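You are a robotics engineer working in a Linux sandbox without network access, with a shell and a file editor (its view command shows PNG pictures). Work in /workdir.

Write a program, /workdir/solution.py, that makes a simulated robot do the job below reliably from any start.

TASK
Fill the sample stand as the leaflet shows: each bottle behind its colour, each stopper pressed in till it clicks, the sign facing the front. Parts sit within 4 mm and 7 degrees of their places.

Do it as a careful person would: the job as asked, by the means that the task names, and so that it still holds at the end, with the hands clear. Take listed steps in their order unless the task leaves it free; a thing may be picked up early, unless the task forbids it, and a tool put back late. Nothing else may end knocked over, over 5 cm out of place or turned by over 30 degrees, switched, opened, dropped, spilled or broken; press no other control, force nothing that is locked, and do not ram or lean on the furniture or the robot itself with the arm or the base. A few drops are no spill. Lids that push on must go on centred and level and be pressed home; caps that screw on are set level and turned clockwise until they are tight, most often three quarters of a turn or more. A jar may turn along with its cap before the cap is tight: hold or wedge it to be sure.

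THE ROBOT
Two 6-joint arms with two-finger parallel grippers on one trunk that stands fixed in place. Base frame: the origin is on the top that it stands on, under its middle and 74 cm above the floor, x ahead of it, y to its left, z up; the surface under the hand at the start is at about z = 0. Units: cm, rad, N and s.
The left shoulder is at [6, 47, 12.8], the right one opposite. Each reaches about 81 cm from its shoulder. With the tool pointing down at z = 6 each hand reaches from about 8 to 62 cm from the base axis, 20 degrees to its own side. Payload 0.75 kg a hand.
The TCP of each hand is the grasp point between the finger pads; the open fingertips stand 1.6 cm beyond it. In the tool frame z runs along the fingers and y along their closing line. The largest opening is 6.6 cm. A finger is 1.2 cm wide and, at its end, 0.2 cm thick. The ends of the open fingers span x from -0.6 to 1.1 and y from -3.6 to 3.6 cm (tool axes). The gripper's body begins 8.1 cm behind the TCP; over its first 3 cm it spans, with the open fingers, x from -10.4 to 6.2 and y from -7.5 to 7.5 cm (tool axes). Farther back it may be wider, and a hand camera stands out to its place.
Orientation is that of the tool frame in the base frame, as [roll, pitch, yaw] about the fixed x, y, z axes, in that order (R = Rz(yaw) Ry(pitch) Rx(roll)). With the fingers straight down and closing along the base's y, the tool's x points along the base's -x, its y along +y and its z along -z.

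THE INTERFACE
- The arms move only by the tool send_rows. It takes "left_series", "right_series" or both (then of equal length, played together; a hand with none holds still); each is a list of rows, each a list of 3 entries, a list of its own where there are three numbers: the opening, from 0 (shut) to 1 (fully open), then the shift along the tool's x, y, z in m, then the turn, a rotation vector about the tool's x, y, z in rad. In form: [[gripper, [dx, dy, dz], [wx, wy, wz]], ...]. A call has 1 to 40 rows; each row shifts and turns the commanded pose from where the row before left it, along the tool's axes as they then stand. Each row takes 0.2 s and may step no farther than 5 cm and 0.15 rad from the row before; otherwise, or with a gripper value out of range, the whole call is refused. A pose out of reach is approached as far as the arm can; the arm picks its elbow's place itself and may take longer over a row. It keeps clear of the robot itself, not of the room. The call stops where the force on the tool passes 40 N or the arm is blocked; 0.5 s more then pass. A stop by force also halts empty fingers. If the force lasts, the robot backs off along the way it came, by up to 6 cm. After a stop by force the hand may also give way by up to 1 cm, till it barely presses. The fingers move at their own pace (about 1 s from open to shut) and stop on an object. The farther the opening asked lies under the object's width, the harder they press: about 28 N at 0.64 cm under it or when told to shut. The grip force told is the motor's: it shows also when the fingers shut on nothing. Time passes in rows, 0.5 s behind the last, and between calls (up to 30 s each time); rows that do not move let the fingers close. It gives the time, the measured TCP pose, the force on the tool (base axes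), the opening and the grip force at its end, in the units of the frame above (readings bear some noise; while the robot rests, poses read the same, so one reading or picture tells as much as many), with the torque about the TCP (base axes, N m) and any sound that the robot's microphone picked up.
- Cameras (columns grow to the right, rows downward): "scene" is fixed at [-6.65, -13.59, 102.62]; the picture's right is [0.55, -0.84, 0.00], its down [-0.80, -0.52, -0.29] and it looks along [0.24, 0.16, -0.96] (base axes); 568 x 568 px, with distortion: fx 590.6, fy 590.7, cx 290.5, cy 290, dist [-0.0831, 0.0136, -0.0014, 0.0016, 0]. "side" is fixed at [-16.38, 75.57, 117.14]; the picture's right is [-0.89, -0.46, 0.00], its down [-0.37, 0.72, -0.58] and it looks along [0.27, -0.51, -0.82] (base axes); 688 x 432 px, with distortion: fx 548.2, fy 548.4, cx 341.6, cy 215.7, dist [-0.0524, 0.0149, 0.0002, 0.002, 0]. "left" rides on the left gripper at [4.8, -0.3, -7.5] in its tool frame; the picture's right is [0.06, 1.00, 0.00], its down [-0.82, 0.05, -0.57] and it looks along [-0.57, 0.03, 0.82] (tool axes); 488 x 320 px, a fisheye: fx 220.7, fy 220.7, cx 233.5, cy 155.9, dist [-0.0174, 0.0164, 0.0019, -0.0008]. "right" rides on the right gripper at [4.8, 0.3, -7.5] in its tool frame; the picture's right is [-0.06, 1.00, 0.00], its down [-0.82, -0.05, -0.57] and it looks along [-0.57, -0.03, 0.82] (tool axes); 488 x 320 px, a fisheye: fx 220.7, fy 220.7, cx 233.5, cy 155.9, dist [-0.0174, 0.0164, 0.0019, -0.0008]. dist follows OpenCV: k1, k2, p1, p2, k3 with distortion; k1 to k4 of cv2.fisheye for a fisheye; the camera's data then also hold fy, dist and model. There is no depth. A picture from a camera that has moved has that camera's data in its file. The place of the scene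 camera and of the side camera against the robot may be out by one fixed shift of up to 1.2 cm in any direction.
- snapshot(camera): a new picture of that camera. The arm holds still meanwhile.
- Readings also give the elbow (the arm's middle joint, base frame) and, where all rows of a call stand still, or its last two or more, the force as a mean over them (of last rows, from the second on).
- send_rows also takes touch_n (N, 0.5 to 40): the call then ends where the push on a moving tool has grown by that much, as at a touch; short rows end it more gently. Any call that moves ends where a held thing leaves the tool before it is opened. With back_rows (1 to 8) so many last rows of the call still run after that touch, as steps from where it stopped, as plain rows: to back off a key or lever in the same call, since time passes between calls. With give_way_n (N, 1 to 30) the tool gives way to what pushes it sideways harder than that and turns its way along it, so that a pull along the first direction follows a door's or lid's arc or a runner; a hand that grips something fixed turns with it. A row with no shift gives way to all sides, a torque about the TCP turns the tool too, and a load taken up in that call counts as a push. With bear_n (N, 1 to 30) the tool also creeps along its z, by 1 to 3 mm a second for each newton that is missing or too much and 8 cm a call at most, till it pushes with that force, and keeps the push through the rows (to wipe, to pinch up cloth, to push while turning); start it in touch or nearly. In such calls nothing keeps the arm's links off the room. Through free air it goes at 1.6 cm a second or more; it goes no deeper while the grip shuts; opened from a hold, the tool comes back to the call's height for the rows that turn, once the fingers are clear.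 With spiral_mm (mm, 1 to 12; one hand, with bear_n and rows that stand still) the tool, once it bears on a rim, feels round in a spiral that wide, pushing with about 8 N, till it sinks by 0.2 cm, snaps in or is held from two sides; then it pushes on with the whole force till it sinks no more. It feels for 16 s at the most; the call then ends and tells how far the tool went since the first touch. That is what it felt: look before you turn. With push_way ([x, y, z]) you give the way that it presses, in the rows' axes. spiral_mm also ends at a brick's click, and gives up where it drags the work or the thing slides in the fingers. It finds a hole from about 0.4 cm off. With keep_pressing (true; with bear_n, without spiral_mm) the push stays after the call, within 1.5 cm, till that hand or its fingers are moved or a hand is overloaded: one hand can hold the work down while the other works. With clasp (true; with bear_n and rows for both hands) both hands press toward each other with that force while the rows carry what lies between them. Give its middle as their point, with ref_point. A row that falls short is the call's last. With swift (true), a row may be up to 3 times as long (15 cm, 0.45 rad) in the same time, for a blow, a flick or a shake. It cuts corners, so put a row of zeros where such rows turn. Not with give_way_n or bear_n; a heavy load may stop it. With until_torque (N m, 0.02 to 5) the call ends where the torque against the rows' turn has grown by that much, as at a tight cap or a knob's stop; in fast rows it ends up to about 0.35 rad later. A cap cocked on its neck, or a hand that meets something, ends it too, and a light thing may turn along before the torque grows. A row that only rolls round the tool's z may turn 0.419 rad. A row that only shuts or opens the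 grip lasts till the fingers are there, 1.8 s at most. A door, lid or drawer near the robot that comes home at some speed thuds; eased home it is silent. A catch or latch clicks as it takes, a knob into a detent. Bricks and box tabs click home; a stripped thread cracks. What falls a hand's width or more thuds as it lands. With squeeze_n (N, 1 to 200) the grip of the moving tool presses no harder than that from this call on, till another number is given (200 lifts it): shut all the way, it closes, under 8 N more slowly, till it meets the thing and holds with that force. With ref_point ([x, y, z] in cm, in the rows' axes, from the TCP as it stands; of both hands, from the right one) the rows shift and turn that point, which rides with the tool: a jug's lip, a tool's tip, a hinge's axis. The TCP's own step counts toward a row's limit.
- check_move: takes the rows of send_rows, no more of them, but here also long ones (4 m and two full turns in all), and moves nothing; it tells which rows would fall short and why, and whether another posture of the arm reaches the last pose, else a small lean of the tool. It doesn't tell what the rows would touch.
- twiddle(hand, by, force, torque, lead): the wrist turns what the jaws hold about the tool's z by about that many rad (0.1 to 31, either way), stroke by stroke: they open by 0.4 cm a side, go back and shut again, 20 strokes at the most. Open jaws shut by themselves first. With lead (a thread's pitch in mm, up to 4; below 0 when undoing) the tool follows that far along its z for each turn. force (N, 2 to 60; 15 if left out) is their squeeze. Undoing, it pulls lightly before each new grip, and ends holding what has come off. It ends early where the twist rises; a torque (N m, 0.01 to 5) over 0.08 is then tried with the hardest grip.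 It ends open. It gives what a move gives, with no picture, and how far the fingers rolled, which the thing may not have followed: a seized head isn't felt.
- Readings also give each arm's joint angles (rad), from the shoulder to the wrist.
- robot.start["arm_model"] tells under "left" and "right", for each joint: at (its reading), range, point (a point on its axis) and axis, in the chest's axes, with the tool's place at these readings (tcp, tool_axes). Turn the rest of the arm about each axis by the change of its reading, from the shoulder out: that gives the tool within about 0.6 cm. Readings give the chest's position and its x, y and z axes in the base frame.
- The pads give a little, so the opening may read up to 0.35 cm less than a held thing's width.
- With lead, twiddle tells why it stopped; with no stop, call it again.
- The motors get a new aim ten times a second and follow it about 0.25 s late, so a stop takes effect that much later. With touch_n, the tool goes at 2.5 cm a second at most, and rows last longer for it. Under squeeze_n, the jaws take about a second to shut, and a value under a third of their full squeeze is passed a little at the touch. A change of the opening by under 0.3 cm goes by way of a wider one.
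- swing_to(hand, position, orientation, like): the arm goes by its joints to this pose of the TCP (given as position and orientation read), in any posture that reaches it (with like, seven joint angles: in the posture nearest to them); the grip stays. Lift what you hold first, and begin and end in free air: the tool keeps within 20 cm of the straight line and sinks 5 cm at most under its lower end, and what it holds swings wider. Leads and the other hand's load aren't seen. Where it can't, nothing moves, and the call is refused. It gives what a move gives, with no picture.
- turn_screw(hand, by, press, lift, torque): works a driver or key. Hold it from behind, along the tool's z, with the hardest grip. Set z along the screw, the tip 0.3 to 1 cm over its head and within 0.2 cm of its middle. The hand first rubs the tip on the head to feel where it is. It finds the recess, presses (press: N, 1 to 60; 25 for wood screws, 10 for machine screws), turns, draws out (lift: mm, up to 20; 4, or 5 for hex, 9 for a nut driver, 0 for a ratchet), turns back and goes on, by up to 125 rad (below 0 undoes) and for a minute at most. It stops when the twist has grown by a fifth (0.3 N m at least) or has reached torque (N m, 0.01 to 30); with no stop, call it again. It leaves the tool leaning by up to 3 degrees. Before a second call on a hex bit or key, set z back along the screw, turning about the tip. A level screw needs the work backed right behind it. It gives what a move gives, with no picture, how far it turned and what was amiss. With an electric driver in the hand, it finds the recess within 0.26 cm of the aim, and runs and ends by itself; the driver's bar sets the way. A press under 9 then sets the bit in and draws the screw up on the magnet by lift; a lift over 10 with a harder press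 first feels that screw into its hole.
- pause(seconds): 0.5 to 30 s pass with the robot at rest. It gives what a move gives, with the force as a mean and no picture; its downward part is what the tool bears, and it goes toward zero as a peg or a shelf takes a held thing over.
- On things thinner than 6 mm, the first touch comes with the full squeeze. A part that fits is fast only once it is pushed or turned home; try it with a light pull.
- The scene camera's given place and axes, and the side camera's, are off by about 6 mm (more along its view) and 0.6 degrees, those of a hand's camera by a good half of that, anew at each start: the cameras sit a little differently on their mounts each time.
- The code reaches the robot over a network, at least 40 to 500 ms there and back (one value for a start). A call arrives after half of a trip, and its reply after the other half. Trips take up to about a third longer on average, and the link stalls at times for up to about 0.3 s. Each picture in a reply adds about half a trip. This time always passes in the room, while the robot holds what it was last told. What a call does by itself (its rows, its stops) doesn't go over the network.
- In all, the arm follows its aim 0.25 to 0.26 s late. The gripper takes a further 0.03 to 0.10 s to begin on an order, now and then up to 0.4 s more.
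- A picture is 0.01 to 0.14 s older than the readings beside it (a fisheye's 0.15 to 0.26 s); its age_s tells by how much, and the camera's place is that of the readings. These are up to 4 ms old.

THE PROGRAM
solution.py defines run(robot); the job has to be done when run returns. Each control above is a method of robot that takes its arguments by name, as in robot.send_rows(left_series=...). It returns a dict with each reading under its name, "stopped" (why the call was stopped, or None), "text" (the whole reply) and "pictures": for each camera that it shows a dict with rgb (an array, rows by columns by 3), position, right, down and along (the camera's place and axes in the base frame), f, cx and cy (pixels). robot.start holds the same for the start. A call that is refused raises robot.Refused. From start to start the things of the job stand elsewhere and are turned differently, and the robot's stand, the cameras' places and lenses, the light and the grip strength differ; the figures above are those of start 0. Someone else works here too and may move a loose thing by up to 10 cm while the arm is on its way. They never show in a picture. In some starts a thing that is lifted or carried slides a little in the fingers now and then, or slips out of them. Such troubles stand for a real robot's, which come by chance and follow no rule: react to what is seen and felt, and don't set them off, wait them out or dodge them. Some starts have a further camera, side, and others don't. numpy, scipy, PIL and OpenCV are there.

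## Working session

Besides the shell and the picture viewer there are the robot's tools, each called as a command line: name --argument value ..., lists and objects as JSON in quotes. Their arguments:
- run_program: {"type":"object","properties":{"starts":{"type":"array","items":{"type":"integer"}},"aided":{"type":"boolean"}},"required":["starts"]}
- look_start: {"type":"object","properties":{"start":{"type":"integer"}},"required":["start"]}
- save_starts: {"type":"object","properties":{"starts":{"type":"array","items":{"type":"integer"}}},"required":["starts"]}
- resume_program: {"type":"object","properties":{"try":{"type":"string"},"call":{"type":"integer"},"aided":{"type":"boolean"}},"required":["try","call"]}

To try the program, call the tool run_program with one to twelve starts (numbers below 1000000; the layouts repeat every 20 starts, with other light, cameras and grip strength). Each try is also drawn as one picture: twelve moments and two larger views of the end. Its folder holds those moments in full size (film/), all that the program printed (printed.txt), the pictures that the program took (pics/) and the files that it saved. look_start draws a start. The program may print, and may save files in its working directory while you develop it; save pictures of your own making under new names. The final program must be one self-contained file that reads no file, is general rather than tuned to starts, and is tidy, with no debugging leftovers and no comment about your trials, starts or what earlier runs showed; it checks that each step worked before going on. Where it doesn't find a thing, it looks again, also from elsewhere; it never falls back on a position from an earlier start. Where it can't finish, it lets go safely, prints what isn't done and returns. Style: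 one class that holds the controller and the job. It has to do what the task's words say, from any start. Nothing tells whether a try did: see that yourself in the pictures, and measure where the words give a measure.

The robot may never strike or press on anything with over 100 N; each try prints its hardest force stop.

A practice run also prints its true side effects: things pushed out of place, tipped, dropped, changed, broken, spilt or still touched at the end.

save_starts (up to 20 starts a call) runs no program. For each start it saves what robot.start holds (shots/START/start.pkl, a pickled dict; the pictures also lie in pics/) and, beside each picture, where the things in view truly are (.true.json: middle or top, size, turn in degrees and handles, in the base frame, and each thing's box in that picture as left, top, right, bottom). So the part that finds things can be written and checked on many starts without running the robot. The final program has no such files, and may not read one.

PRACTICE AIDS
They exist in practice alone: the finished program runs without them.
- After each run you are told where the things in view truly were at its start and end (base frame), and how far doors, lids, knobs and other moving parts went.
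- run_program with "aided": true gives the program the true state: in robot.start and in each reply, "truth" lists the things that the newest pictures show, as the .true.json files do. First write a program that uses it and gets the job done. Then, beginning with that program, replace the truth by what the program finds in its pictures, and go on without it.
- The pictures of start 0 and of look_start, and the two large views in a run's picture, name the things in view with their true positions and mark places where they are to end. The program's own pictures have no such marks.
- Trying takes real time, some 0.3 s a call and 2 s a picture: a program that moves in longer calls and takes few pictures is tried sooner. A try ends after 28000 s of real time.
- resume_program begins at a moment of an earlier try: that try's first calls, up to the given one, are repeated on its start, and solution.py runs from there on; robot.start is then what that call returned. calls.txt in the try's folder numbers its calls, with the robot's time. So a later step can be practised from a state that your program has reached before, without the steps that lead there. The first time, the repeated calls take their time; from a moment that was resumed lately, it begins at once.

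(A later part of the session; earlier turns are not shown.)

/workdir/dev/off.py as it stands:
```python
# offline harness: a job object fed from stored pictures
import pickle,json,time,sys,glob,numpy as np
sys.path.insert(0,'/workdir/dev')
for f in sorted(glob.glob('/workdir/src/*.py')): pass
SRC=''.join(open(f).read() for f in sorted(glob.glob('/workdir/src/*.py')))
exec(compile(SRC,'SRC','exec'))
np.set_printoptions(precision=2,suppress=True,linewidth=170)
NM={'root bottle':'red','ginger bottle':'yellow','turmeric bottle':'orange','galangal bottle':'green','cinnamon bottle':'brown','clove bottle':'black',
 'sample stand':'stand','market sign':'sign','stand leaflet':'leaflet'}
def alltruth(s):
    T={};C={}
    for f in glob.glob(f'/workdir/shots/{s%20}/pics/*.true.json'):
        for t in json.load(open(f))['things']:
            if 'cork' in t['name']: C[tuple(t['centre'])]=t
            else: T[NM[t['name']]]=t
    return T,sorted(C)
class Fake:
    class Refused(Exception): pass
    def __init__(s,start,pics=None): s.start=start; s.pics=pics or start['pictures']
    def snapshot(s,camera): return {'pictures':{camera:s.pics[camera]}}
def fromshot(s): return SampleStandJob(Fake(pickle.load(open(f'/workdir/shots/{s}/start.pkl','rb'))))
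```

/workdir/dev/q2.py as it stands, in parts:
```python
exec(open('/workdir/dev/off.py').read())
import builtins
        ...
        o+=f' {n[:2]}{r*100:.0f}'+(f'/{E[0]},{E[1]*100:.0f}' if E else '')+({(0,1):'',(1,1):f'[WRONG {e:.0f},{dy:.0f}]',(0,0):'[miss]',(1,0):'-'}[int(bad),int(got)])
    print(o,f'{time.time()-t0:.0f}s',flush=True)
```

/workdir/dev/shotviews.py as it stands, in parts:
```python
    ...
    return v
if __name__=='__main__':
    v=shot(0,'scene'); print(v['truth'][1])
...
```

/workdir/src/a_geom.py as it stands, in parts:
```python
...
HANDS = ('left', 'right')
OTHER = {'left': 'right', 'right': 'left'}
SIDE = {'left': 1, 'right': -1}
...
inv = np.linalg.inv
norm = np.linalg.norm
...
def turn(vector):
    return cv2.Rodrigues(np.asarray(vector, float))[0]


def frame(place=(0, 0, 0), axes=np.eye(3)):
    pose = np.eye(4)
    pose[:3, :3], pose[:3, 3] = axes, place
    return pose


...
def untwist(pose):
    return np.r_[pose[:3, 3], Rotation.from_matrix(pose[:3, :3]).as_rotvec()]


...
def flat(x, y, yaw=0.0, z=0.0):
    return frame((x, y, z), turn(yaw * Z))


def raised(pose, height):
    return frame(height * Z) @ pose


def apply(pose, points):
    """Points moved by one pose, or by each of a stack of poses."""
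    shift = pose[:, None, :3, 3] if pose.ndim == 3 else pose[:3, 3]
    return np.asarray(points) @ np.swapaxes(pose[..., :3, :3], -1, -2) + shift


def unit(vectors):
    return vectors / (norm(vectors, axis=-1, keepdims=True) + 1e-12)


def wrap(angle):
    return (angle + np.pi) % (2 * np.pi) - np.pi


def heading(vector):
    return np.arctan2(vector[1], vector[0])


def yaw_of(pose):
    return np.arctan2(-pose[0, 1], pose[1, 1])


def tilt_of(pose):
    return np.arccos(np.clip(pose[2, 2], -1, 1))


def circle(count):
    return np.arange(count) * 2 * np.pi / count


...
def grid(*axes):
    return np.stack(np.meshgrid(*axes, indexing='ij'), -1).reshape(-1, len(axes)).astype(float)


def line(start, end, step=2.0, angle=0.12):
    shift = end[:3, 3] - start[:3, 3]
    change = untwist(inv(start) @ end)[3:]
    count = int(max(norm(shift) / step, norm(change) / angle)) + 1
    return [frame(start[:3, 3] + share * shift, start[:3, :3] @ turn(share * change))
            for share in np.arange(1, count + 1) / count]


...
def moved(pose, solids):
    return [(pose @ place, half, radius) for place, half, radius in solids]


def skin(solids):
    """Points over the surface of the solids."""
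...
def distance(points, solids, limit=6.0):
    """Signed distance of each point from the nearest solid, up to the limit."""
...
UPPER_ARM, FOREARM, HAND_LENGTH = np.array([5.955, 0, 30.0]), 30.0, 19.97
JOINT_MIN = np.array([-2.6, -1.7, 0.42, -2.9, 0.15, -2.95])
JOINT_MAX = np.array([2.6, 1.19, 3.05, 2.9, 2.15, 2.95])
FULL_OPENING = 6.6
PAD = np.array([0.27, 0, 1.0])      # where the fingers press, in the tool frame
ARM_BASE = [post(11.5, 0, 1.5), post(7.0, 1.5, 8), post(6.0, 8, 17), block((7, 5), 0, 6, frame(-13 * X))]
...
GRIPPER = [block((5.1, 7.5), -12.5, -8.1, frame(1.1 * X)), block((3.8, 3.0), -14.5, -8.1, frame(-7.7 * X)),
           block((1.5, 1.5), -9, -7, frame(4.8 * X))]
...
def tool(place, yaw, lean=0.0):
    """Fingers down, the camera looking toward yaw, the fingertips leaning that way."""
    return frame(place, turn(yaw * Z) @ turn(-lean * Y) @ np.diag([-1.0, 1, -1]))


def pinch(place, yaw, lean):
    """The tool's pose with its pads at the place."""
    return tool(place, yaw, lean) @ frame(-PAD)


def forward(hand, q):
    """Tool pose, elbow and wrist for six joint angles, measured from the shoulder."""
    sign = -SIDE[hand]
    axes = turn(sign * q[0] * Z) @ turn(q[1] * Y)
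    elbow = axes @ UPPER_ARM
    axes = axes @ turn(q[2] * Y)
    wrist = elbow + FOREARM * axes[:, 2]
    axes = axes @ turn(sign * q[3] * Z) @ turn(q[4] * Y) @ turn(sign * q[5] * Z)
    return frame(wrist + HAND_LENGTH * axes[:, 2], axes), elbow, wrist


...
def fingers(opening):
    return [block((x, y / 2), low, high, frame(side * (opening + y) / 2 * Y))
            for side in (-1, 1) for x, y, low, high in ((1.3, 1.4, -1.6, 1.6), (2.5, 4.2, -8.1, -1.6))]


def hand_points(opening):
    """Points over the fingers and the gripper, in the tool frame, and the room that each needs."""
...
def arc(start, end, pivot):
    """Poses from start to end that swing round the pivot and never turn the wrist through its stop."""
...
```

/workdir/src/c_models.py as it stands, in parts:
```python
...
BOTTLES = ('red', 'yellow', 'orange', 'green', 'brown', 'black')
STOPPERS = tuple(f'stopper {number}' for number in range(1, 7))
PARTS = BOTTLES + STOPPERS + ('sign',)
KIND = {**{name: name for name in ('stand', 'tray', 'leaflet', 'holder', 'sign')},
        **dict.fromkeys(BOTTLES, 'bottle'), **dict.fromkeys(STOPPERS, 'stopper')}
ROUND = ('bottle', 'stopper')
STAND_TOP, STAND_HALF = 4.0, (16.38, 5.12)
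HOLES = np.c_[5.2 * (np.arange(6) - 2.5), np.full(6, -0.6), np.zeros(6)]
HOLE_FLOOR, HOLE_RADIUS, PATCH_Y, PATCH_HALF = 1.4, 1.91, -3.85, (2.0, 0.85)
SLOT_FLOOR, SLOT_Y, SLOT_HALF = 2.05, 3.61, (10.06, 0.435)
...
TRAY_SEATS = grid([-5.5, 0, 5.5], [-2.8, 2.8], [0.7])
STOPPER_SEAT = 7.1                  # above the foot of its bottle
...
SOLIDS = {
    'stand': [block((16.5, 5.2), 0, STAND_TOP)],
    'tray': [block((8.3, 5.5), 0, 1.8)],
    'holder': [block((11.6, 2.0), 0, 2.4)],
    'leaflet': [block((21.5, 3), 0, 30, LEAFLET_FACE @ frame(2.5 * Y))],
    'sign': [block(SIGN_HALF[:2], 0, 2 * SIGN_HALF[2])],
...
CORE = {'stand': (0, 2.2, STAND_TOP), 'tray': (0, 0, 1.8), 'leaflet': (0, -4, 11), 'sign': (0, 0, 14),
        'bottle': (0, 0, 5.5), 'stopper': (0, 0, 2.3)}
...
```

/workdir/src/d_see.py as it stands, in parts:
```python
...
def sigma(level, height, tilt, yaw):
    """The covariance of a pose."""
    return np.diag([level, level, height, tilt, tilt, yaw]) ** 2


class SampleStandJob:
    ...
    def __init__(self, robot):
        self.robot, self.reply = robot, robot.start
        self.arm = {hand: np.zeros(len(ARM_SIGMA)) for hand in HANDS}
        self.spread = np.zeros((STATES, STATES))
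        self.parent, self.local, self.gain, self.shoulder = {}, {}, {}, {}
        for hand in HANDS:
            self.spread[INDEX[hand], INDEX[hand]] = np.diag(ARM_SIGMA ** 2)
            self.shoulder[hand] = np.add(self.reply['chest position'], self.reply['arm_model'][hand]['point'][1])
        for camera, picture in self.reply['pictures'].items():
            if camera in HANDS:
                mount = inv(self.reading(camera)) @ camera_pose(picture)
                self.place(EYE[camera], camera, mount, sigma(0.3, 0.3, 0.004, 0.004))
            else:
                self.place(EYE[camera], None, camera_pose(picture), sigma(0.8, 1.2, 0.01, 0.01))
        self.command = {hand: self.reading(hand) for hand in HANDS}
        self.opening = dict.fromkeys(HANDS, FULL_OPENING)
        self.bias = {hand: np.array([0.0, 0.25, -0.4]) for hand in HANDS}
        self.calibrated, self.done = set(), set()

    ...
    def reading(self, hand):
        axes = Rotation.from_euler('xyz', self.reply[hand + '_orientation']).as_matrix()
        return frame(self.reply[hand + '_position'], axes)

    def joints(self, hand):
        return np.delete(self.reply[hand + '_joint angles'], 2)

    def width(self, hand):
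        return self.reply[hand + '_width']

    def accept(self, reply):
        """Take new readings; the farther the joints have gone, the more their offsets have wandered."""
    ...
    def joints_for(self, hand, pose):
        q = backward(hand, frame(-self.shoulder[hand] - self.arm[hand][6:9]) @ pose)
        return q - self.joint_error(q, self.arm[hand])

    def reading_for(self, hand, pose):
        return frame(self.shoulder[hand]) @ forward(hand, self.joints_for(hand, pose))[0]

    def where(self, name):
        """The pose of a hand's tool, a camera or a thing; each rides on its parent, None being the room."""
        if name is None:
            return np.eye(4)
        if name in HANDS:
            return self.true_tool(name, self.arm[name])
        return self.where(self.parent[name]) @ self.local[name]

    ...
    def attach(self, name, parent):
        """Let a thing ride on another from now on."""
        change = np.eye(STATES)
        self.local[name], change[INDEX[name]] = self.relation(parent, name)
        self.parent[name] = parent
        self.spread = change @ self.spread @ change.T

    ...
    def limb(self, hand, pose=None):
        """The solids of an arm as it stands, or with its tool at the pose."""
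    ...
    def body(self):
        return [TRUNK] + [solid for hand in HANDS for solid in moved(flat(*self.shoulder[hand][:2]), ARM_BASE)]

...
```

```bash
cd /workdir && cat > src/e_move.py <<'E'
    # -------------------------------------------------------------- weighing poses

    def bearing(self, hand, place):
        return heading(place - self.shoulder[hand])

    def strain(self, hand, pose, slack=0.0):
        """A cost for being near the arm's limits; infinite beyond them."""
        q = self.joints_for(hand, pose)
        margin = np.r_[q - JOINT_MIN, JOINT_MAX - q]
        if margin.min() < -slack:
            return np.inf
        return 2.5 * np.sum(np.maximum(1 - margin / COMFORT, 0) ** 2) + 0.2 * q[3] ** 2 + 0.05 * q[5] ** 2

    @staticmethod
    def room(poses, shape, solids, table=True):
        """The least gap, beyond what they need, between the points of a shape at the poses and the solids."""
        points = apply(np.array(poses), shape[0])
        gaps = distance(points, solids)
        return np.min((np.minimum(gaps, points[..., 2]) if table else gaps) - shape[1])

    def obstacles(self, hand, *left_out):
        return self.solids(*left_out) + self.body() + self.limb(OTHER[hand], self.parking(OTHER[hand]))

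    def easiest(self, hand, poses, rise, opening, hard, soft):
        """The cost and the best of the poses to come straight down on, clear of hard and far from soft solids."""
        shape, best = hand_points(opening), (np.inf, None)
        strains = [self.strain(hand, pose) + self.strain(hand, raised(pose, rise)) for pose in poses]
        for k in np.argsort(strains):
            if strains[k] >= best[0]:
                break
            way = [raised(poses[k], height) for height in np.linspace(0, rise, 4)]
            cost = strains[k] + 4 * max(1 - self.room(way, shape, soft, table=False) / 1.5, 0) ** 2
            if cost < best[0] and self.room(way, shape, hard) > 0:
                best = cost, poses[k]
        return best

    def vantage(self, hand, point, yaws, reach=22.0, slant=0.55, avoid=()):
        """A pose from which the hand's camera sees the point; as nearly as may be from the wished place."""
        options = []
        for yaw, aside, steeper, farther in grid(yaws, wrap(circle(20)), (-0.2, 0, 0.2, 0.4, 0.6), (0, 5, 10, 16)):
            pose = viewpoint(point, yaw + aside, reach + farther, slant + steeper)
            cost = 2 * aside ** 2 + 6 * steeper ** 2 + 0.15 * farther
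            options.append((cost + self.strain(hand, pose) if cost < 12 else np.inf, pose))
        shape, solids = hand_points(self.opening[hand]), self.obstacles(hand) + list(avoid)
        for cost, pose in sorted(options, key=lambda option: option[0]):
            if cost < np.inf and self.room([pose], shape, solids) > (2 if hand in self.calibrated else 4):
                return pose
        raise RuntimeError(f'the {hand} hand has no place to look from')

    @staticmethod
    def parking(hand):
        return tool((23, 64 * SIDE[hand], 28), 0.8 * SIDE[hand])

    def aloft(self, hand, pose, height):
        """The pose lifted to the height and drawn in till the arm reaches it."""
        pose = raised(pose, max(height - pose[2, 3], 0))
        wrist = apply(pose, -HAND_LENGTH * Z) - self.shoulder[hand] - self.arm[hand][6:9]
        excess = norm(wrist[:2]) - np.sqrt(max(59.0 ** 2 - wrist[2] ** 2, 0))
        return frame(-max(excess, 0) * unit(wrist * (1, 1, 0))) @ pose

    def route(self, hand, goal):
        """Poses that lead up, across and down to the goal, no higher than the things on the way require."""
        start, load, pivot = self.where(hand), self.load(hand), self.shoulder[hand]
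        points, need = hand_points(self.width(hand) if load else max(self.opening[hand], self.width(hand)))
        if load:
            carried = skin(moved(self.local[load], SOLIDS[KIND[load]]))
            points, need = np.vstack([points, carried]), np.r_[need, np.full(len(carried), 0.2)]
        shape, solids = (points, need), self.solids(load) + self.body() + self.limb(OTHER[hand])
        ends = min(self.room([start, goal], shape, solids) - 0.2, 0.3)
        best = (-np.inf, None)
        for extra, radius in grid((0, 3, 6, 9, 13, 18), (0, 38)):
            height = max(start[2, 3], goal[2, 3]) + extra
            up, over = self.aloft(hand, start, height), self.aloft(hand, goal, height)
            stops = [up, over]
            if radius:
                bearings = [self.bearing(hand, pose[:3, 3]) for pose in stops]
                stops[1:1] = [self.drawn_in(hand, pose, bearing, radius) for pose, bearing in zip(stops, bearings)]
            across = [pose for a, b in zip(stops, stops[1:]) for pose in arc(a, b, pivot)]
            path = line(start, up) + across + line(over, goal)
            if all(self.strain(hand, pose, slack=0.1) < np.inf for pose in path[1:]):
                spare = min(self.room(across, shape, solids) - 1.5, self.room(path, shape, solids) - ends)
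                best = max(best, (spare, path), key=lambda option: option[0])
                if spare >= 0:
                    break
        if best[0] < -1.2:
            raise RuntimeError(f'the {hand} hand finds no free way')
        return best[1]

    def drawn_in(self, hand, pose, bearing, radius):
        """The pose with its wrist brought to a middling radius and its yaw in line with the arm."""
        axes = turn((bearing - yaw_of(pose)) * Z) @ pose[:3, :3]
        place = self.shoulder[hand] + turn(bearing * Z) @ (radius * X) + HAND_LENGTH * axes[:, 2]
        return frame((*place[:2], pose[2, 3]), axes)

    # -------------------------------------------------------------- moving

    def send(self, hand, targets, hold=1, **options):
        """Command the poses, given as they should read, in turn. False if a touch ended the move."""
        grip = float(np.clip(self.opening[hand] / FULL_OPENING, 0, 1))
        steps, commanded = [], [self.command[hand]]
        for target in targets:
            for pose in line(commanded[-1], target, 4.5, 0.14):
                steps.append(untwist(inv(commanded[-1]) @ pose))
                commanded.append(pose)
        rows = [[grip, (step[:3] / 100).tolist(), step[3:].tolist()] for step in steps + [np.zeros(6)] * hold]
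        for first in range(0, len(rows), 40):
            self.accept(self.robot.send_rows(**{hand + '_series': rows[first:first + 40]}, **options))
            self.command[hand] = commanded[min(first + 40, len(steps))]
            stopped = self.reply['stopped']
            if 'as far along as the tool got' in self.reply['text']:
                heights = [pose[2, 3] for pose in commanded]
                nearest = commanded[np.argmin(abs(np.array(heights) - self.reading(hand)[2, 3]))]
                self.command[hand] = raised(nearest, self.reading(hand)[2, 3] - nearest[2, 3])
                return False
            if stopped or 'short by' in self.reply['text'] or 'spiral_mm' in options:
                self.command[hand] = self.reading(hand)
                if 'spiral_mm' not in options:
                    raise RuntimeError(f'the {hand} arm was stopped: {stopped or "out of reach"}')
        return True

    def travel(self, hand, goal):
        path = self.route(hand, goal)
        self.send(hand, [self.reading_for(hand, raised(pose, 0.5)) for pose in path])
        self.check_load(hand)

    def park(self, hand):
        if norm(self.where(hand)[:3, 3] - self.parking(hand)[:3, 3]) > 5:
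            self.opening[hand] = 0 if self.load(hand) else FULL_OPENING
            self.travel(hand, self.parking(hand))

    def grip(self, hand, opening):
        self.opening[hand] = opening
        self.send(hand, [], hold=2)

    def slide(self, hand, shift, step, **options):
        """Shift the commanded pose, and with it the friction's offset, along a straight line."""
        return self.send(hand, line(self.command[hand], frame(shift) @ self.command[hand], step), **options)

    def lift(self, hand, height):
        """Go straight up; the joints' friction would draw the tool inward as it starts."""
        start = self.command[hand]
        outward = turn(self.bearing(hand, start[:3, 3]) * Z) @ (0.3, 0, 1)
        top = self.aloft(hand, self.where(hand), self.where(hand)[2, 3] + height)
        first = frame(outward) @ start
        last = frame(outward + top[:3, 3] - self.where(hand)[:3, 3]) @ start
        self.send(hand, line(start, first, 0.6) + line(first, last, 1.0))
        self.check_load(hand)

    def lower(self, hand, z, force):
        """Go straight down to a height, or till something is met; friction alone doesn't stop it twice."""
        for _ in range(6):
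            before = self.where(hand)[2, 3]
            if before < z + 0.1 or self.slide(hand, (z - before) * Z, 0.4, touch_n=force):
                break
            if 'snap' in self.reply.get('heard', '') or before - self.where(hand)[2, 3] < 0.25:
                break
        return self.where(hand)[2, 3] - z

    def settle(self, hand, goal, tip, tolerance):
        """Come down on the goal always the same way, so that the joints' friction can be allowed for."""
        target, axes = self.reading_for(hand, goal), turn(self.bearing(hand, goal[:3, 3]) * Z)
        for _ in range(4):
            shift, twisted = (axes @ self.bias[hand].reshape(2, 3).T).T
            aim = frame(apply(target, tip) - shift, turn(-twisted) @ target[:3, :3]) @ frame(-tip)
            above = raised(aim, SETTLE_RISE)
            aside = frame(0.9 * axes[:, 1]) @ raised(above, 0.4)
            self.send(hand, [aside, aside, above] + line(above, aim, 0.7))
            miss = apply(self.reading(hand), tip) - apply(target, tip)
            askew = untwist(self.reading(hand) @ inv(target))[3:]
            self.bias[hand] = np.clip(self.bias[hand] + 0.9 * np.r_[miss @ axes, askew @ axes], -BIAS_MAX, BIAS_MAX)
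            if norm(miss[:2]) < tolerance and abs(miss[2]) < 0.4 and norm(askew) < 0.02:
                break
        self.check_load(hand)

    def align(self, hand, goal, tips, tolerance, watch):
        """Settle on goal() and watch() by turns, till the tips lie over their places."""
        for attempt in range(5):
            if norm(self.where(hand)[:2, 3] - goal()[:2, 3]) > 2 or self.where(hand)[2, 3] > goal()[2, 3] + 5:
                self.travel(hand, raised(goal(), SETTLE_RISE))
            self.settle(hand, goal(), tips.mean(0), 0.7 * tolerance)
            watch()
            miss = apply(self.where(hand), tips) - apply(goal(), tips)
            if norm(miss[:, :2], axis=1).max() < tolerance * (1 + 0.25 * attempt):
                return
        raise RuntimeError(f'the {hand} hand does not come to rest on its mark')

    def check_load(self, hand):
        name = self.load(hand)
        if name and not self.holds(hand, name):
            raise RuntimeError(f'{name} has slipped out of the fingers')

    def holds(self, hand, name):
        least, most = WIDTH[KIND[name]]
        return least < self.width(hand) < most

E
cat > src/f_plan.py <<'E'
    # -------------------------------------------------------------- choosing hands and grips

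    def grips(self, name):
        """Groups of tool poses that hold a part; those of a group hold it alike."""
        pose, kind = self.where(name), KIND[name]
        if kind == 'sign':
            return [[pose @ grip] for grip in SIGN_GRIPS]
        pad = apply(pose, PAD_HEIGHT[kind] * Z)
        if tilt_of(pose) < 0.3:
            return [[pinch(pad, yaw, lean) for yaw in circle(24)] for lean in LEANS]
        return [[pinch(pad, heading(pose[:3, 2]) + flip, lean)] for flip, lean in grid((0, np.pi), LYING_LEANS)]

    def picking(self, hand, name, poses, extra=()):
        """The cost and the best of the tool poses for taking a part."""
        kind = KIND[name]
        return self.easiest(hand, poses, PICK_RISE[kind] + SETTLE_RISE + 1, OPENING[kind],
                            self.obstacles(hand) + list(extra),
                            self.obstacles(hand, name, 'holder') if kind != 'stopper' else self.obstacles(hand, 'tray'))

    def seat(self, name):
        base, pose = SEATS[name]
        return self.where(base) @ pose

    def placing(self, hand, name, held):
        """The cost and the best tool pose for seating a part that lies so in the hand."""
        kind, seat = KIND[name], self.seat(name)
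        poses = [seat @ flat(0, 0, spin) @ inv(held) for spin in circle(24 if kind in ROUND else 1)]
        soft = [solid for other in ('leaflet',) + PARTS if other in self.local and other not in (name, SEATS[name][0])
                for solid in moved(self.where(other), SOLIDS[KIND[other]])]
        cost, pose = self.easiest(hand, poses, CLEAR_HEIGHT - seat[2, 3], OPENING[kind],
                                  self.obstacles(hand, name), soft + self.body())
        return cost + awkwardness(held), pose

    def best_placing(self, name):
        """The least cost at which a bottle or a stopper could be seated, by either hand with any grip."""
        pad = PAD_HEIGHT[KIND[name]] * Z
        return min(self.placing(hand, name, inv(pinch(pad, 0, lean)))[0] for hand in HANDS for lean in LEANS)

    def setting(self, hand, name, held):
        """The cost and the tool pose for standing a part on a free spot between the arms."""
        solids = self.obstacles(hand, name)
        spots = grid(np.arange(12, 50, 3), np.arange(-21, 22, 3), [2])
        gaps = distance(spots, solids, 9)
        reaches = np.max([norm(spots - self.shoulder[side], axis=1) for side in HANDS], 0)
        best = (np.inf, None)
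        for k in [k for k in np.argsort(reaches - 2 * gaps) if gaps[k] > 4][:6]:
            poses = [flat(*spots[k, :2], spin) @ inv(held) for spin in circle(16)]
            option = self.easiest(hand, poses, 8, FULL_OPENING, solids, solids)
            best = min(best, option, key=lambda option: option[0])
            if best[0] < 1.5:
                break
        return best

    def handover(self, hand, held, offers):
        """The cost, the sign's pose and the other hand's grip for passing it on; offers lists (cost, grip)."""
        other, shape = OTHER[hand], hand_points(OPENING['sign'])
        giver = moved(inv(held), GRIPPER + fingers(OPENING['sign']))
        best = (np.inf, None, None)
        for cost, grip in offers:
            if cost >= best[0]:
                break
            way = [raised(grip, height) for height in (-PICK_RISE['sign'] - 1, 0, 3, 6)]
            if self.room(way, shape, giver, table=False) < 0.6:
                continue
            for pose in MEETINGS:
                total = cost + self.strain(hand, raised(pose @ inv(held), 5))
                total += self.strain(other, raised(pose @ grip, 7)) if total < best[0] else 0
                if total < best[0] and self.room([pose @ inv(held), pose @ grip], shape, self.solids('sign')) > 2:
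                    best = total, pose, grip
        return best

    def offers(self, hand):
        """The grips with which a hand could seat the sign, with their costs, the cheapest first."""
        costs = [self.placing(hand, 'sign', inv(grip))[0] for grip in SIGN_GRIPS]
        return [(costs[k], SIGN_GRIPS[k]) for k in np.argsort(costs) if costs[k] < np.inf]

    def detour(self, hand, name):
        """A function that gives the cost of seating a part, held in a given way, by passing it on first."""
        if name == 'sign':
            offers = self.offers(OTHER[hand])
            return lambda held: PASSING_COST + awkwardness(held) + self.handover(hand, held, offers)[0]
        best = self.best_placing(name)
        return lambda held: PASSING_COST + awkwardness(held) + best + self.setting(hand, name, held)[0]

    def choose_grip(self, name):
        """The hand and the tool pose with which a part is best taken, seeing where it has to go."""
        options = []
        for hand in HANDS:
            for poses in self.grips(name):
                cost, pose = self.picking(hand, name, poses)
                if pose is not None:
                    held = inv(pose) @ self.where(name)
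                    options.append([cost + self.placing(hand, name, held)[0], hand, pose, cost, held])
        if not options:
            raise RuntimeError(f'{name} is out of reach')
        best, detours = min(options, key=lambda option: option[0]), {}
        for option in sorted(options, key=lambda option: option[3] + awkwardness(option[4])):
            _, hand, _, cost, held = option
            if cost + PASSING_COST + awkwardness(held) < best[0]:
                detours[hand] = detours.get(hand) or self.detour(hand, name)
                option[0] = min(option[0], cost + detours[hand](held))
                best = min(best, option, key=lambda option: option[0])
        if best[0] == np.inf:
            raise RuntimeError(f'no grip brings {name} to its place')
        return best[1:3]

E
python - <<'E'
p='/workdir/src/a_geom.py'; s=open(p).read()
s=s.replace("FULL_OPENING = 6.6\n","COMFORT = np.array([0.3, 0.3, 0.85, 0.4, 0.4, 0.6, 0.3, 0.15, 0.3, 0.4, 0.3, 0.6])     # margins to these limits\nFULL_OPENING = 6.6\n")
s=s.replace('''def forward(hand, q):''','''def viewpoint(point, yaw, reach, slant):
    """The tool's pose with the camera seeing the point clear of the fingers, at a slant from straight down."""
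    eye = point - reach * turn(yaw * Z) @ (np.sin(slant), 0, -np.cos(slant))
    return tool(eye, yaw, slant - 0.35) @ frame((-4.8, 0, 7.5))


def forward(hand, q):''')
open(p,'w').write(s)
p='/workdir/src/c_models.py'; s=open(p).read()
s=s.rstrip()+'''


# ------------------------------------------------------------------ how the parts are handled

SEATS = {**{colour: ('stand', frame(hole + HOLE_FLOOR * Z)) for colour, hole in zip(BOTTLES, HOLES)},
         **{stopper: (colour, frame(STOPPER_SEAT * Z)) for stopper, colour in zip(STOPPERS, BOTTLES)},
         'sign': ('stand', frame((0, SLOT_Y, SLOT_FLOOR)))}
DEPTH = {'bottle': STAND_TOP - HOLE_FLOOR, 'stopper': 1.1, 'sign': STAND_TOP - SLOT_FLOOR}
PAD_HEIGHT = {'bottle': 4.8, 'stopper': 2.05, 'sign': 12.3}
PICK_RISE = {'bottle': 5.2, 'stopper': 2.4, 'sign': 4.0}    # from the grip up to where the fingers are clear
OPENING = {'bottle': 5.0, 'stopper': 4.4, 'sign': 3.0}
WIDTH = {'bottle': (2.9, 3.7), 'stopper': (2.2, 2.9), 'sign': (0.5, 1.0)}
CLEAR_HEIGHT = 13.0     # of a part's foot over the filled stand
SETTLE_RISE = 2.0
BIAS_MAX = np.array([1.5] * 3 + [0.06] * 3)
LEANS, LYING_LEANS = (0, 0.2, 0.35, 0.5, 0.6, -0.2, -0.4), (0, 0.3, 0.55, 0.75, 0.95, -0.3, -0.55, -0.7)
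SIGN_GRIPS = [pinch((x, 0, PAD_HEIGHT['sign']), yaw, lean)
              for x, yaw, lean in grid((-8.3, -6, -4, -2, 0, 2, 4, 6, 8.3), (0, np.pi), (-0.3, 0, 0.25, 0.45, 0.65))]
MEETINGS = [flat(x, y, yaw, 14.0) for x, y, yaw in grid((20, 28), (-7, 0, 7), circle(12))]
PASSING_COST = 2.5


def awkwardness(held):
    """A cost for holding a part aslant or off its middle."""
    grip = inv(held)
    return 2.5 * tilt_of(grip @ np.diag([1, -1, -1, 1])) ** 2 + 0.025 * norm(apply(grip, PAD)[:2]) ** 2


'''
open(p,'w').write(s)
p='/workdir/src/d_see.py'; s=open(p).read()
s=s.replace("np.array([0.0, 0.25, -0.4]) for hand","np.array([0.0, 0.25, -0.4, 0, 0, 0]) for hand")
s=s.replace("sigma(0.8, 1.2, 0.01, 0.01)","sigma(1.0, 1.4, 0.012, 0.012)")
open(p,'w').write(s)
E
cat > dev/q4.py <<'E'
exec(open('/workdir/dev/off.py').read())
def world(s):
    j=fromshot(s); T,C=alltruth(s); sg=sigma(.1,.1,.01,.01)
    for n,t in T.items(): j.place(n,None,flat(*t['centre'][:2],np.radians(t['yaw']),0.45 if n=='sign' else 0),sg)
    j.place('holder',None,flat(*T['sign']['centre'][:2],-np.pi/2),sg)
    j.place('tray',None,flat(T['sign']['centre'][0]-14,T['sign']['centre'][1],-np.pi/2),sg)
    for n,p in zip(STOPPERS,TRAY_SEATS): j.place(n,'tray',frame(p),sg)
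    j.calibrated=set(HANDS)
    for h in HANDS: setpose(j,h,j.parking(h))
    return j
def setpose(j,h,P,w=None):
    r=dict(j.reply); q=j.joints_for(h,P); r[h+'_position']=P[:3,3]; r[h+'_orientation']=Rotation.from_matrix(P[:3,:3]).as_euler('xyz'); r[h+'_joint angles']=np.insert(q,2,0)
    if w is not None: r[h+'_width']=w; j.opening[h]=w
    j.reply=r
def lean_of(P): return np.arcsin(P[:3,2]@(turn(yaw_of(P)*Z)@X))
def go(j,h,P,tag):
    try: p=j.route(h,P); setpose(j,h,P); return ''
    except RuntimeError as e: setpose(j,h,P); return f'<{tag}!>'
if __name__=='__main__':
  for s in map(int,sys.argv[1].split(',')):
    j=world(s); o=f'{s:2d} '; t0=time.time(); sg=sigma(.1,.1,.01,.01)
    for n in PARTS:
        if n not in j.local: o+=' ?'; j.place(n,*SEATS[n],sg); continue
        o+=' '+n[:2].replace('st','c')+':'; k=KIND[n]
        try:
          for it in range(3):
            if j.parent[n] not in HANDS:
                h,P=j.choose_grip(n); o+=go(j,OTHER[h],j.parking(OTHER[h]),'park'); setpose(j,h,j.where(h),OPENING[k])
                o+=go(j,h,j.vantage(h,apply(j.where(n),CORE[k]),[yaw_of(P)],20),'van')+go(j,h,raised(P,PICK_RISE[k]+2),'pick')
                setpose(j,h,P,np.mean(WIDTH[k])); j.attach(n,h); setpose(j,h,j.aloft(h,P,P[2,3]+5)); o+=f'{h[0].upper()}{lean_of(P)*10:.0f}'
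            held=j.local[n]; c,G=j.placing(h,n,held)
            if n=='sign': o+=f'u{apply(inv(held),PAD)[0]:.0f}'
            if c<j.detour(h,n)(held):
                o+=go(j,h,raised(G,CLEAR_HEIGHT-j.seat(n)[2,3]),'high')+go(j,h,raised(G,DEPTH[k]+3),'hov')+f'({c:.1f})'
                if n=='sign':
                    O=OTHER[h]; V=j.vantage(O,apply(j.seat(n),6*Z),yaw_of(j.seat(n))+np.array([1,-1])*np.pi/2,30,1.0,j.limb(h,raised(G,3))+j.limb(h,raised(G,10)))
                    o+=go(j,O,V,'obs')+f' obs yaw {np.degrees(wrap(yaw_of(V)-yaw_of(j.seat(n)))):.0f} lean {lean_of(V):.2f}'
                setpose(j,h,raised(G,PICK_RISE[k]),OPENING[k]); j.place(n,*SEATS[n],sg); break
            if n=='sign':
                c,M,g=j.handover(h,held,j.offers(OTHER[h])); o+=go(j,h,M@inv(held),'meet'); O=OTHER[h]; setpose(j,O,j.where(O),3); o+=go(j,O,raised(M@g,6),'recv')
                setpose(j,O,M@g,.7); j.attach(n,O); setpose(j,h,raised(j.where(h),5),3); o+=go(j,h,j.parking(h),'away'); h=O; o+=f'>{h[0].upper()}{lean_of(M@g)*10:.0f}'
            else:
                c,G=j.setting(h,n,held); o+=go(j,h,raised(G,3),'set'); setpose(j,h,G); j.attach(n,None); setpose(j,h,raised(G,6),6.6); o+='>'
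        except RuntimeError as e: o+=f'<<{e}>>'; j.place(n,*SEATS[n],sg)
    print(o,f'{time.time()-t0:.0f}s',flush=True)
E
export OMP_NUM_THREADS=1 OPENBLAS_NUM_THREADS=1; (timeout 570 python dev/q4.py 0,1,2,3,4,5,6,7,8,9 > /tmp/a.txt 2>&1 &  timeout 570 python dev/q4.py 10,11,12,13,14,15,16,17,18,19 > /tmp/b.txt 2>&1; wait); cat /tmp/a.txt /tmp/b.txt
```

```text
 0  re:L0(0.0) ye:L0(0.0) or:L0(0.0) gr:L0(0.0) br:L2(0.1) bl:L2(0.6) c:R2>L2(0.1) c:R6(1.1) c:R4(0.6) c:R2(0.1) c:R0(0.0) c:R0(0.0) si:R4u2(0.7) obs yaw 90 lean 0.65 16s
 1  re:L0(0.0) ye:L0(0.0) or:L2(0.1) gr:L-2(1.2) br:L3(1.0) bl:L0>R0(0.0) c:R0>L0(0.0) c:R5(0.8) c:R4(0.3) c:R2(0.1) c:R0(0.0) c:R0(0.0) si:R4u2(0.8) obs yaw 72 lean 0.65 14s
 2  re:L0(0.0) ye:L0(0.2) or:L2(0.4) gr:L2(0.7) br:L4(1.3) bl:L4(3.0) c:R0(0.2) c:R2(0.2) c:R2(0.2) c:R2(0.4) c:R4(0.5) c:R4(1.0) si:R-3u4>L6u-6(2.4) obs yaw 90 lean 0.65 21s
 3  re:L6(1.4) ye:L5(0.7) or:L3(0.3) gr:L2(0.1) br:L0(0.0) bl:L0(0.0) c:R2(0.2) c:R2(0.4) c:R4(0.5) c:R4(0.7) c:R4(1.4) c:R5(2.0) si:R-3u-2(1.9) obs yaw 108 lean 0.65 12s
 4  re:L6(1.2) ye:L5(1.4) or:L5(1.0) gr:L4(1.3) br:L5(1.1) bl:L4(1.1) c:R0(0.0) c:R0(0.0) c:R2(0.2) c:R4(0.6) c:R6(1.1) c:R0>L4(0.7) si:R4u-2(0.8) obs yaw -90 lean 0.65 15s
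 5  re:L0(0.0) ye:L0(0.1) or:L0(0.1) gr:L0(0.2) br:L2(0.3) bl:L4(0.8) c:R4(0.4) c:R4(0.8) c:R4(1.0) c:R4(1.4) c:R5(1.8) c:R5(2.8) si:R-3u4>L6u-6(2.4) obs yaw 90 lean 0.65 18s
 6  re:L4(0.8) ye:L4(0.6) or:L2(0.6) gr:L2(0.4) br:L2(0.4) bl:L2(0.4) c:R0(0.0) c:R0(0.1) c:R2(0.3) c:R4(0.8) c:R6(1.4) c:R0>L2(0.2) si:R4u-2(1.1) obs yaw -90 lean 0.65 17s
 7  re:L0(0.0) ye:L0(0.0) or:L0(0.0) gr:L0(0.0) br:L0(0.0) bl:L2(0.1) c:L4(0.3) c:L4(0.3) c:L6(1.1) c:R5(1.1) c:R4(0.5) c:R2(0.1) si:R6u6(3.0) obs yaw 90 lean 0.45 15s
 8  re:L0(0.0) ye:L0(0.0) or:L0(0.0) gr:L0(0.1) br:L2(0.2) bl:L4(0.7) c:R0>L2(0.1) c:R6(1.3) c:R4(0.8) c:R2(0.2) c:R0(0.1) c:R0(0.0) si:R4u2(1.1) obs yaw 72 lean 0.65 21s
 9  re:L0>R4(0.6) ye:L-2>R-2(0.2) or:L6(2.2) gr:L5(1.0) br:L4(0.6) bl:L2(0.3) c:R0(0.0) c:R0(0.1) c:R0(0.1) c:R0(0.1) c:R0(0.1) c:R0(0.1) si:R0u-0(0.3) obs yaw 108 lean 0.65 22s
10  re:L0(0.0) ye:L0(0.1) or:L0(0.1) gr:L0(0.1) br:L0(0.1) bl:L0(0.1) c:L5(0.8) c:L6(1.3) c:R0>L0(0.0) c:R2>L0(0.0) c:R0>L0(0.0) c:R2>L0(0.0) si:R6u4>L-3u-6(1.4) obs yaw 72 lean 0.65 36s
11  re:L2(0.1) ye:L2(0.3) or:L2(0.3) gr:L2(0.5) br:L2(0.5) bl:L2(0.8) c:R2>L2(0.1) c:R5(1.2) c:R4(0.6) c:R2(0.2) c:R2(0.1) c:R0(0.0) si:R4u2(0.8) obs yaw 90 lean 0.65 13s
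12  re:L2(0.1) ye:L0(0.3) or:L2(0.3) gr:L2(0.4) br:L2(0.6) bl:L3(0.9) c:R2(0.1) c:R4(0.4) c:R5(0.9) c:R6(1.7) c:R2>L2(0.2) c:R2>L4(0.4) si:R-3u4>L6u-6(2.5) obs yaw 72 lean 0.65 31s
13  re:L-2(0.1) ye:L0(0.0) or:L2(0.2) gr:L2(0.9) br:R5(0.7) bl:L0>R0(0.0) c:R5(1.1) c:R4(0.4) c:R2(0.1) c:R0(0.0) c:R0(0.0) c:R0(0.0) si:R2u2(0.5) obs yaw 54 lean 0.65 15s
14  re:L0(0.0) ye:L0(0.0) or:L0(0.0) gr:L2(0.2) br:L2(0.3) bl:L4(0.8) c:R0>L0(0.0) c:R0>L0(0.0) c:R0>L0(0.0) c:R5(0.8) c:R4(0.4) c:R2(0.1) si:R6u4(2.0) obs yaw 90 lean 0.65 18s
15  re:L0(0.0) ye:L0(0.2) or:L0(0.1) gr:L0(0.1) br:L0(0.1) bl:L0(0.1) c:L5(0.8) c:L6(1.3) c:R0>L0(0.1) c:R2>L0(0.0) c:R5(1.0) c:R4(0.4) si:R6u6(2.9) obs yaw 90 lean 0.65 21s
16  re:L0(0.0) ye:L0(0.0) or:L2(0.2) gr:L4(0.5) br:R5(0.7) bl:L2>R0(0.1) c:R6(1.2) c:R4(0.8) c:R4(0.3) c:R2(0.1) c:R0(0.0) c:R0(0.0) si:R4u2(1.0) obs yaw 90 lean 0.65 17s
17  re:L0(0.0) ye:L0(0.1) or:L2(0.3) gr:L2(0.5) br:L4(1.2) bl:L0>R0(0.0) c:R0>L0(0.0) c:R0>L0(0.0) c:R5(1.0) c:R4(0.4) c:R2(0.1) c:R0(0.0) si:R4u4(1.4) obs yaw 90 lean 0.65 20s
18  re:L4(0.4) ye:L2(0.1) or:L0(0.0) gr:L0(0.0) br:L0(0.0) bl:L0(0.0) c:R0(0.0) c:R2(0.1) c:R4(0.4) c:R5(1.0) c:R-2>L-2(0.1) c:R2>L0(0.0) si:R4u-2(1.1) obs yaw -108 lean 0.65 28s
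19  re:L0(0.0) ye:L0(0.0) or:L2(0.2) gr:L3(0.5) br:L4(2.2) bl:L2>R3(0.3) c:R5(0.7) c:R4(0.3) c:R2(0.1) c:R0(0.0) c:R0(0.0) c:R0(0.0) si:R2u0(0.3) obs yaw 54 lean 0.65 22s
```

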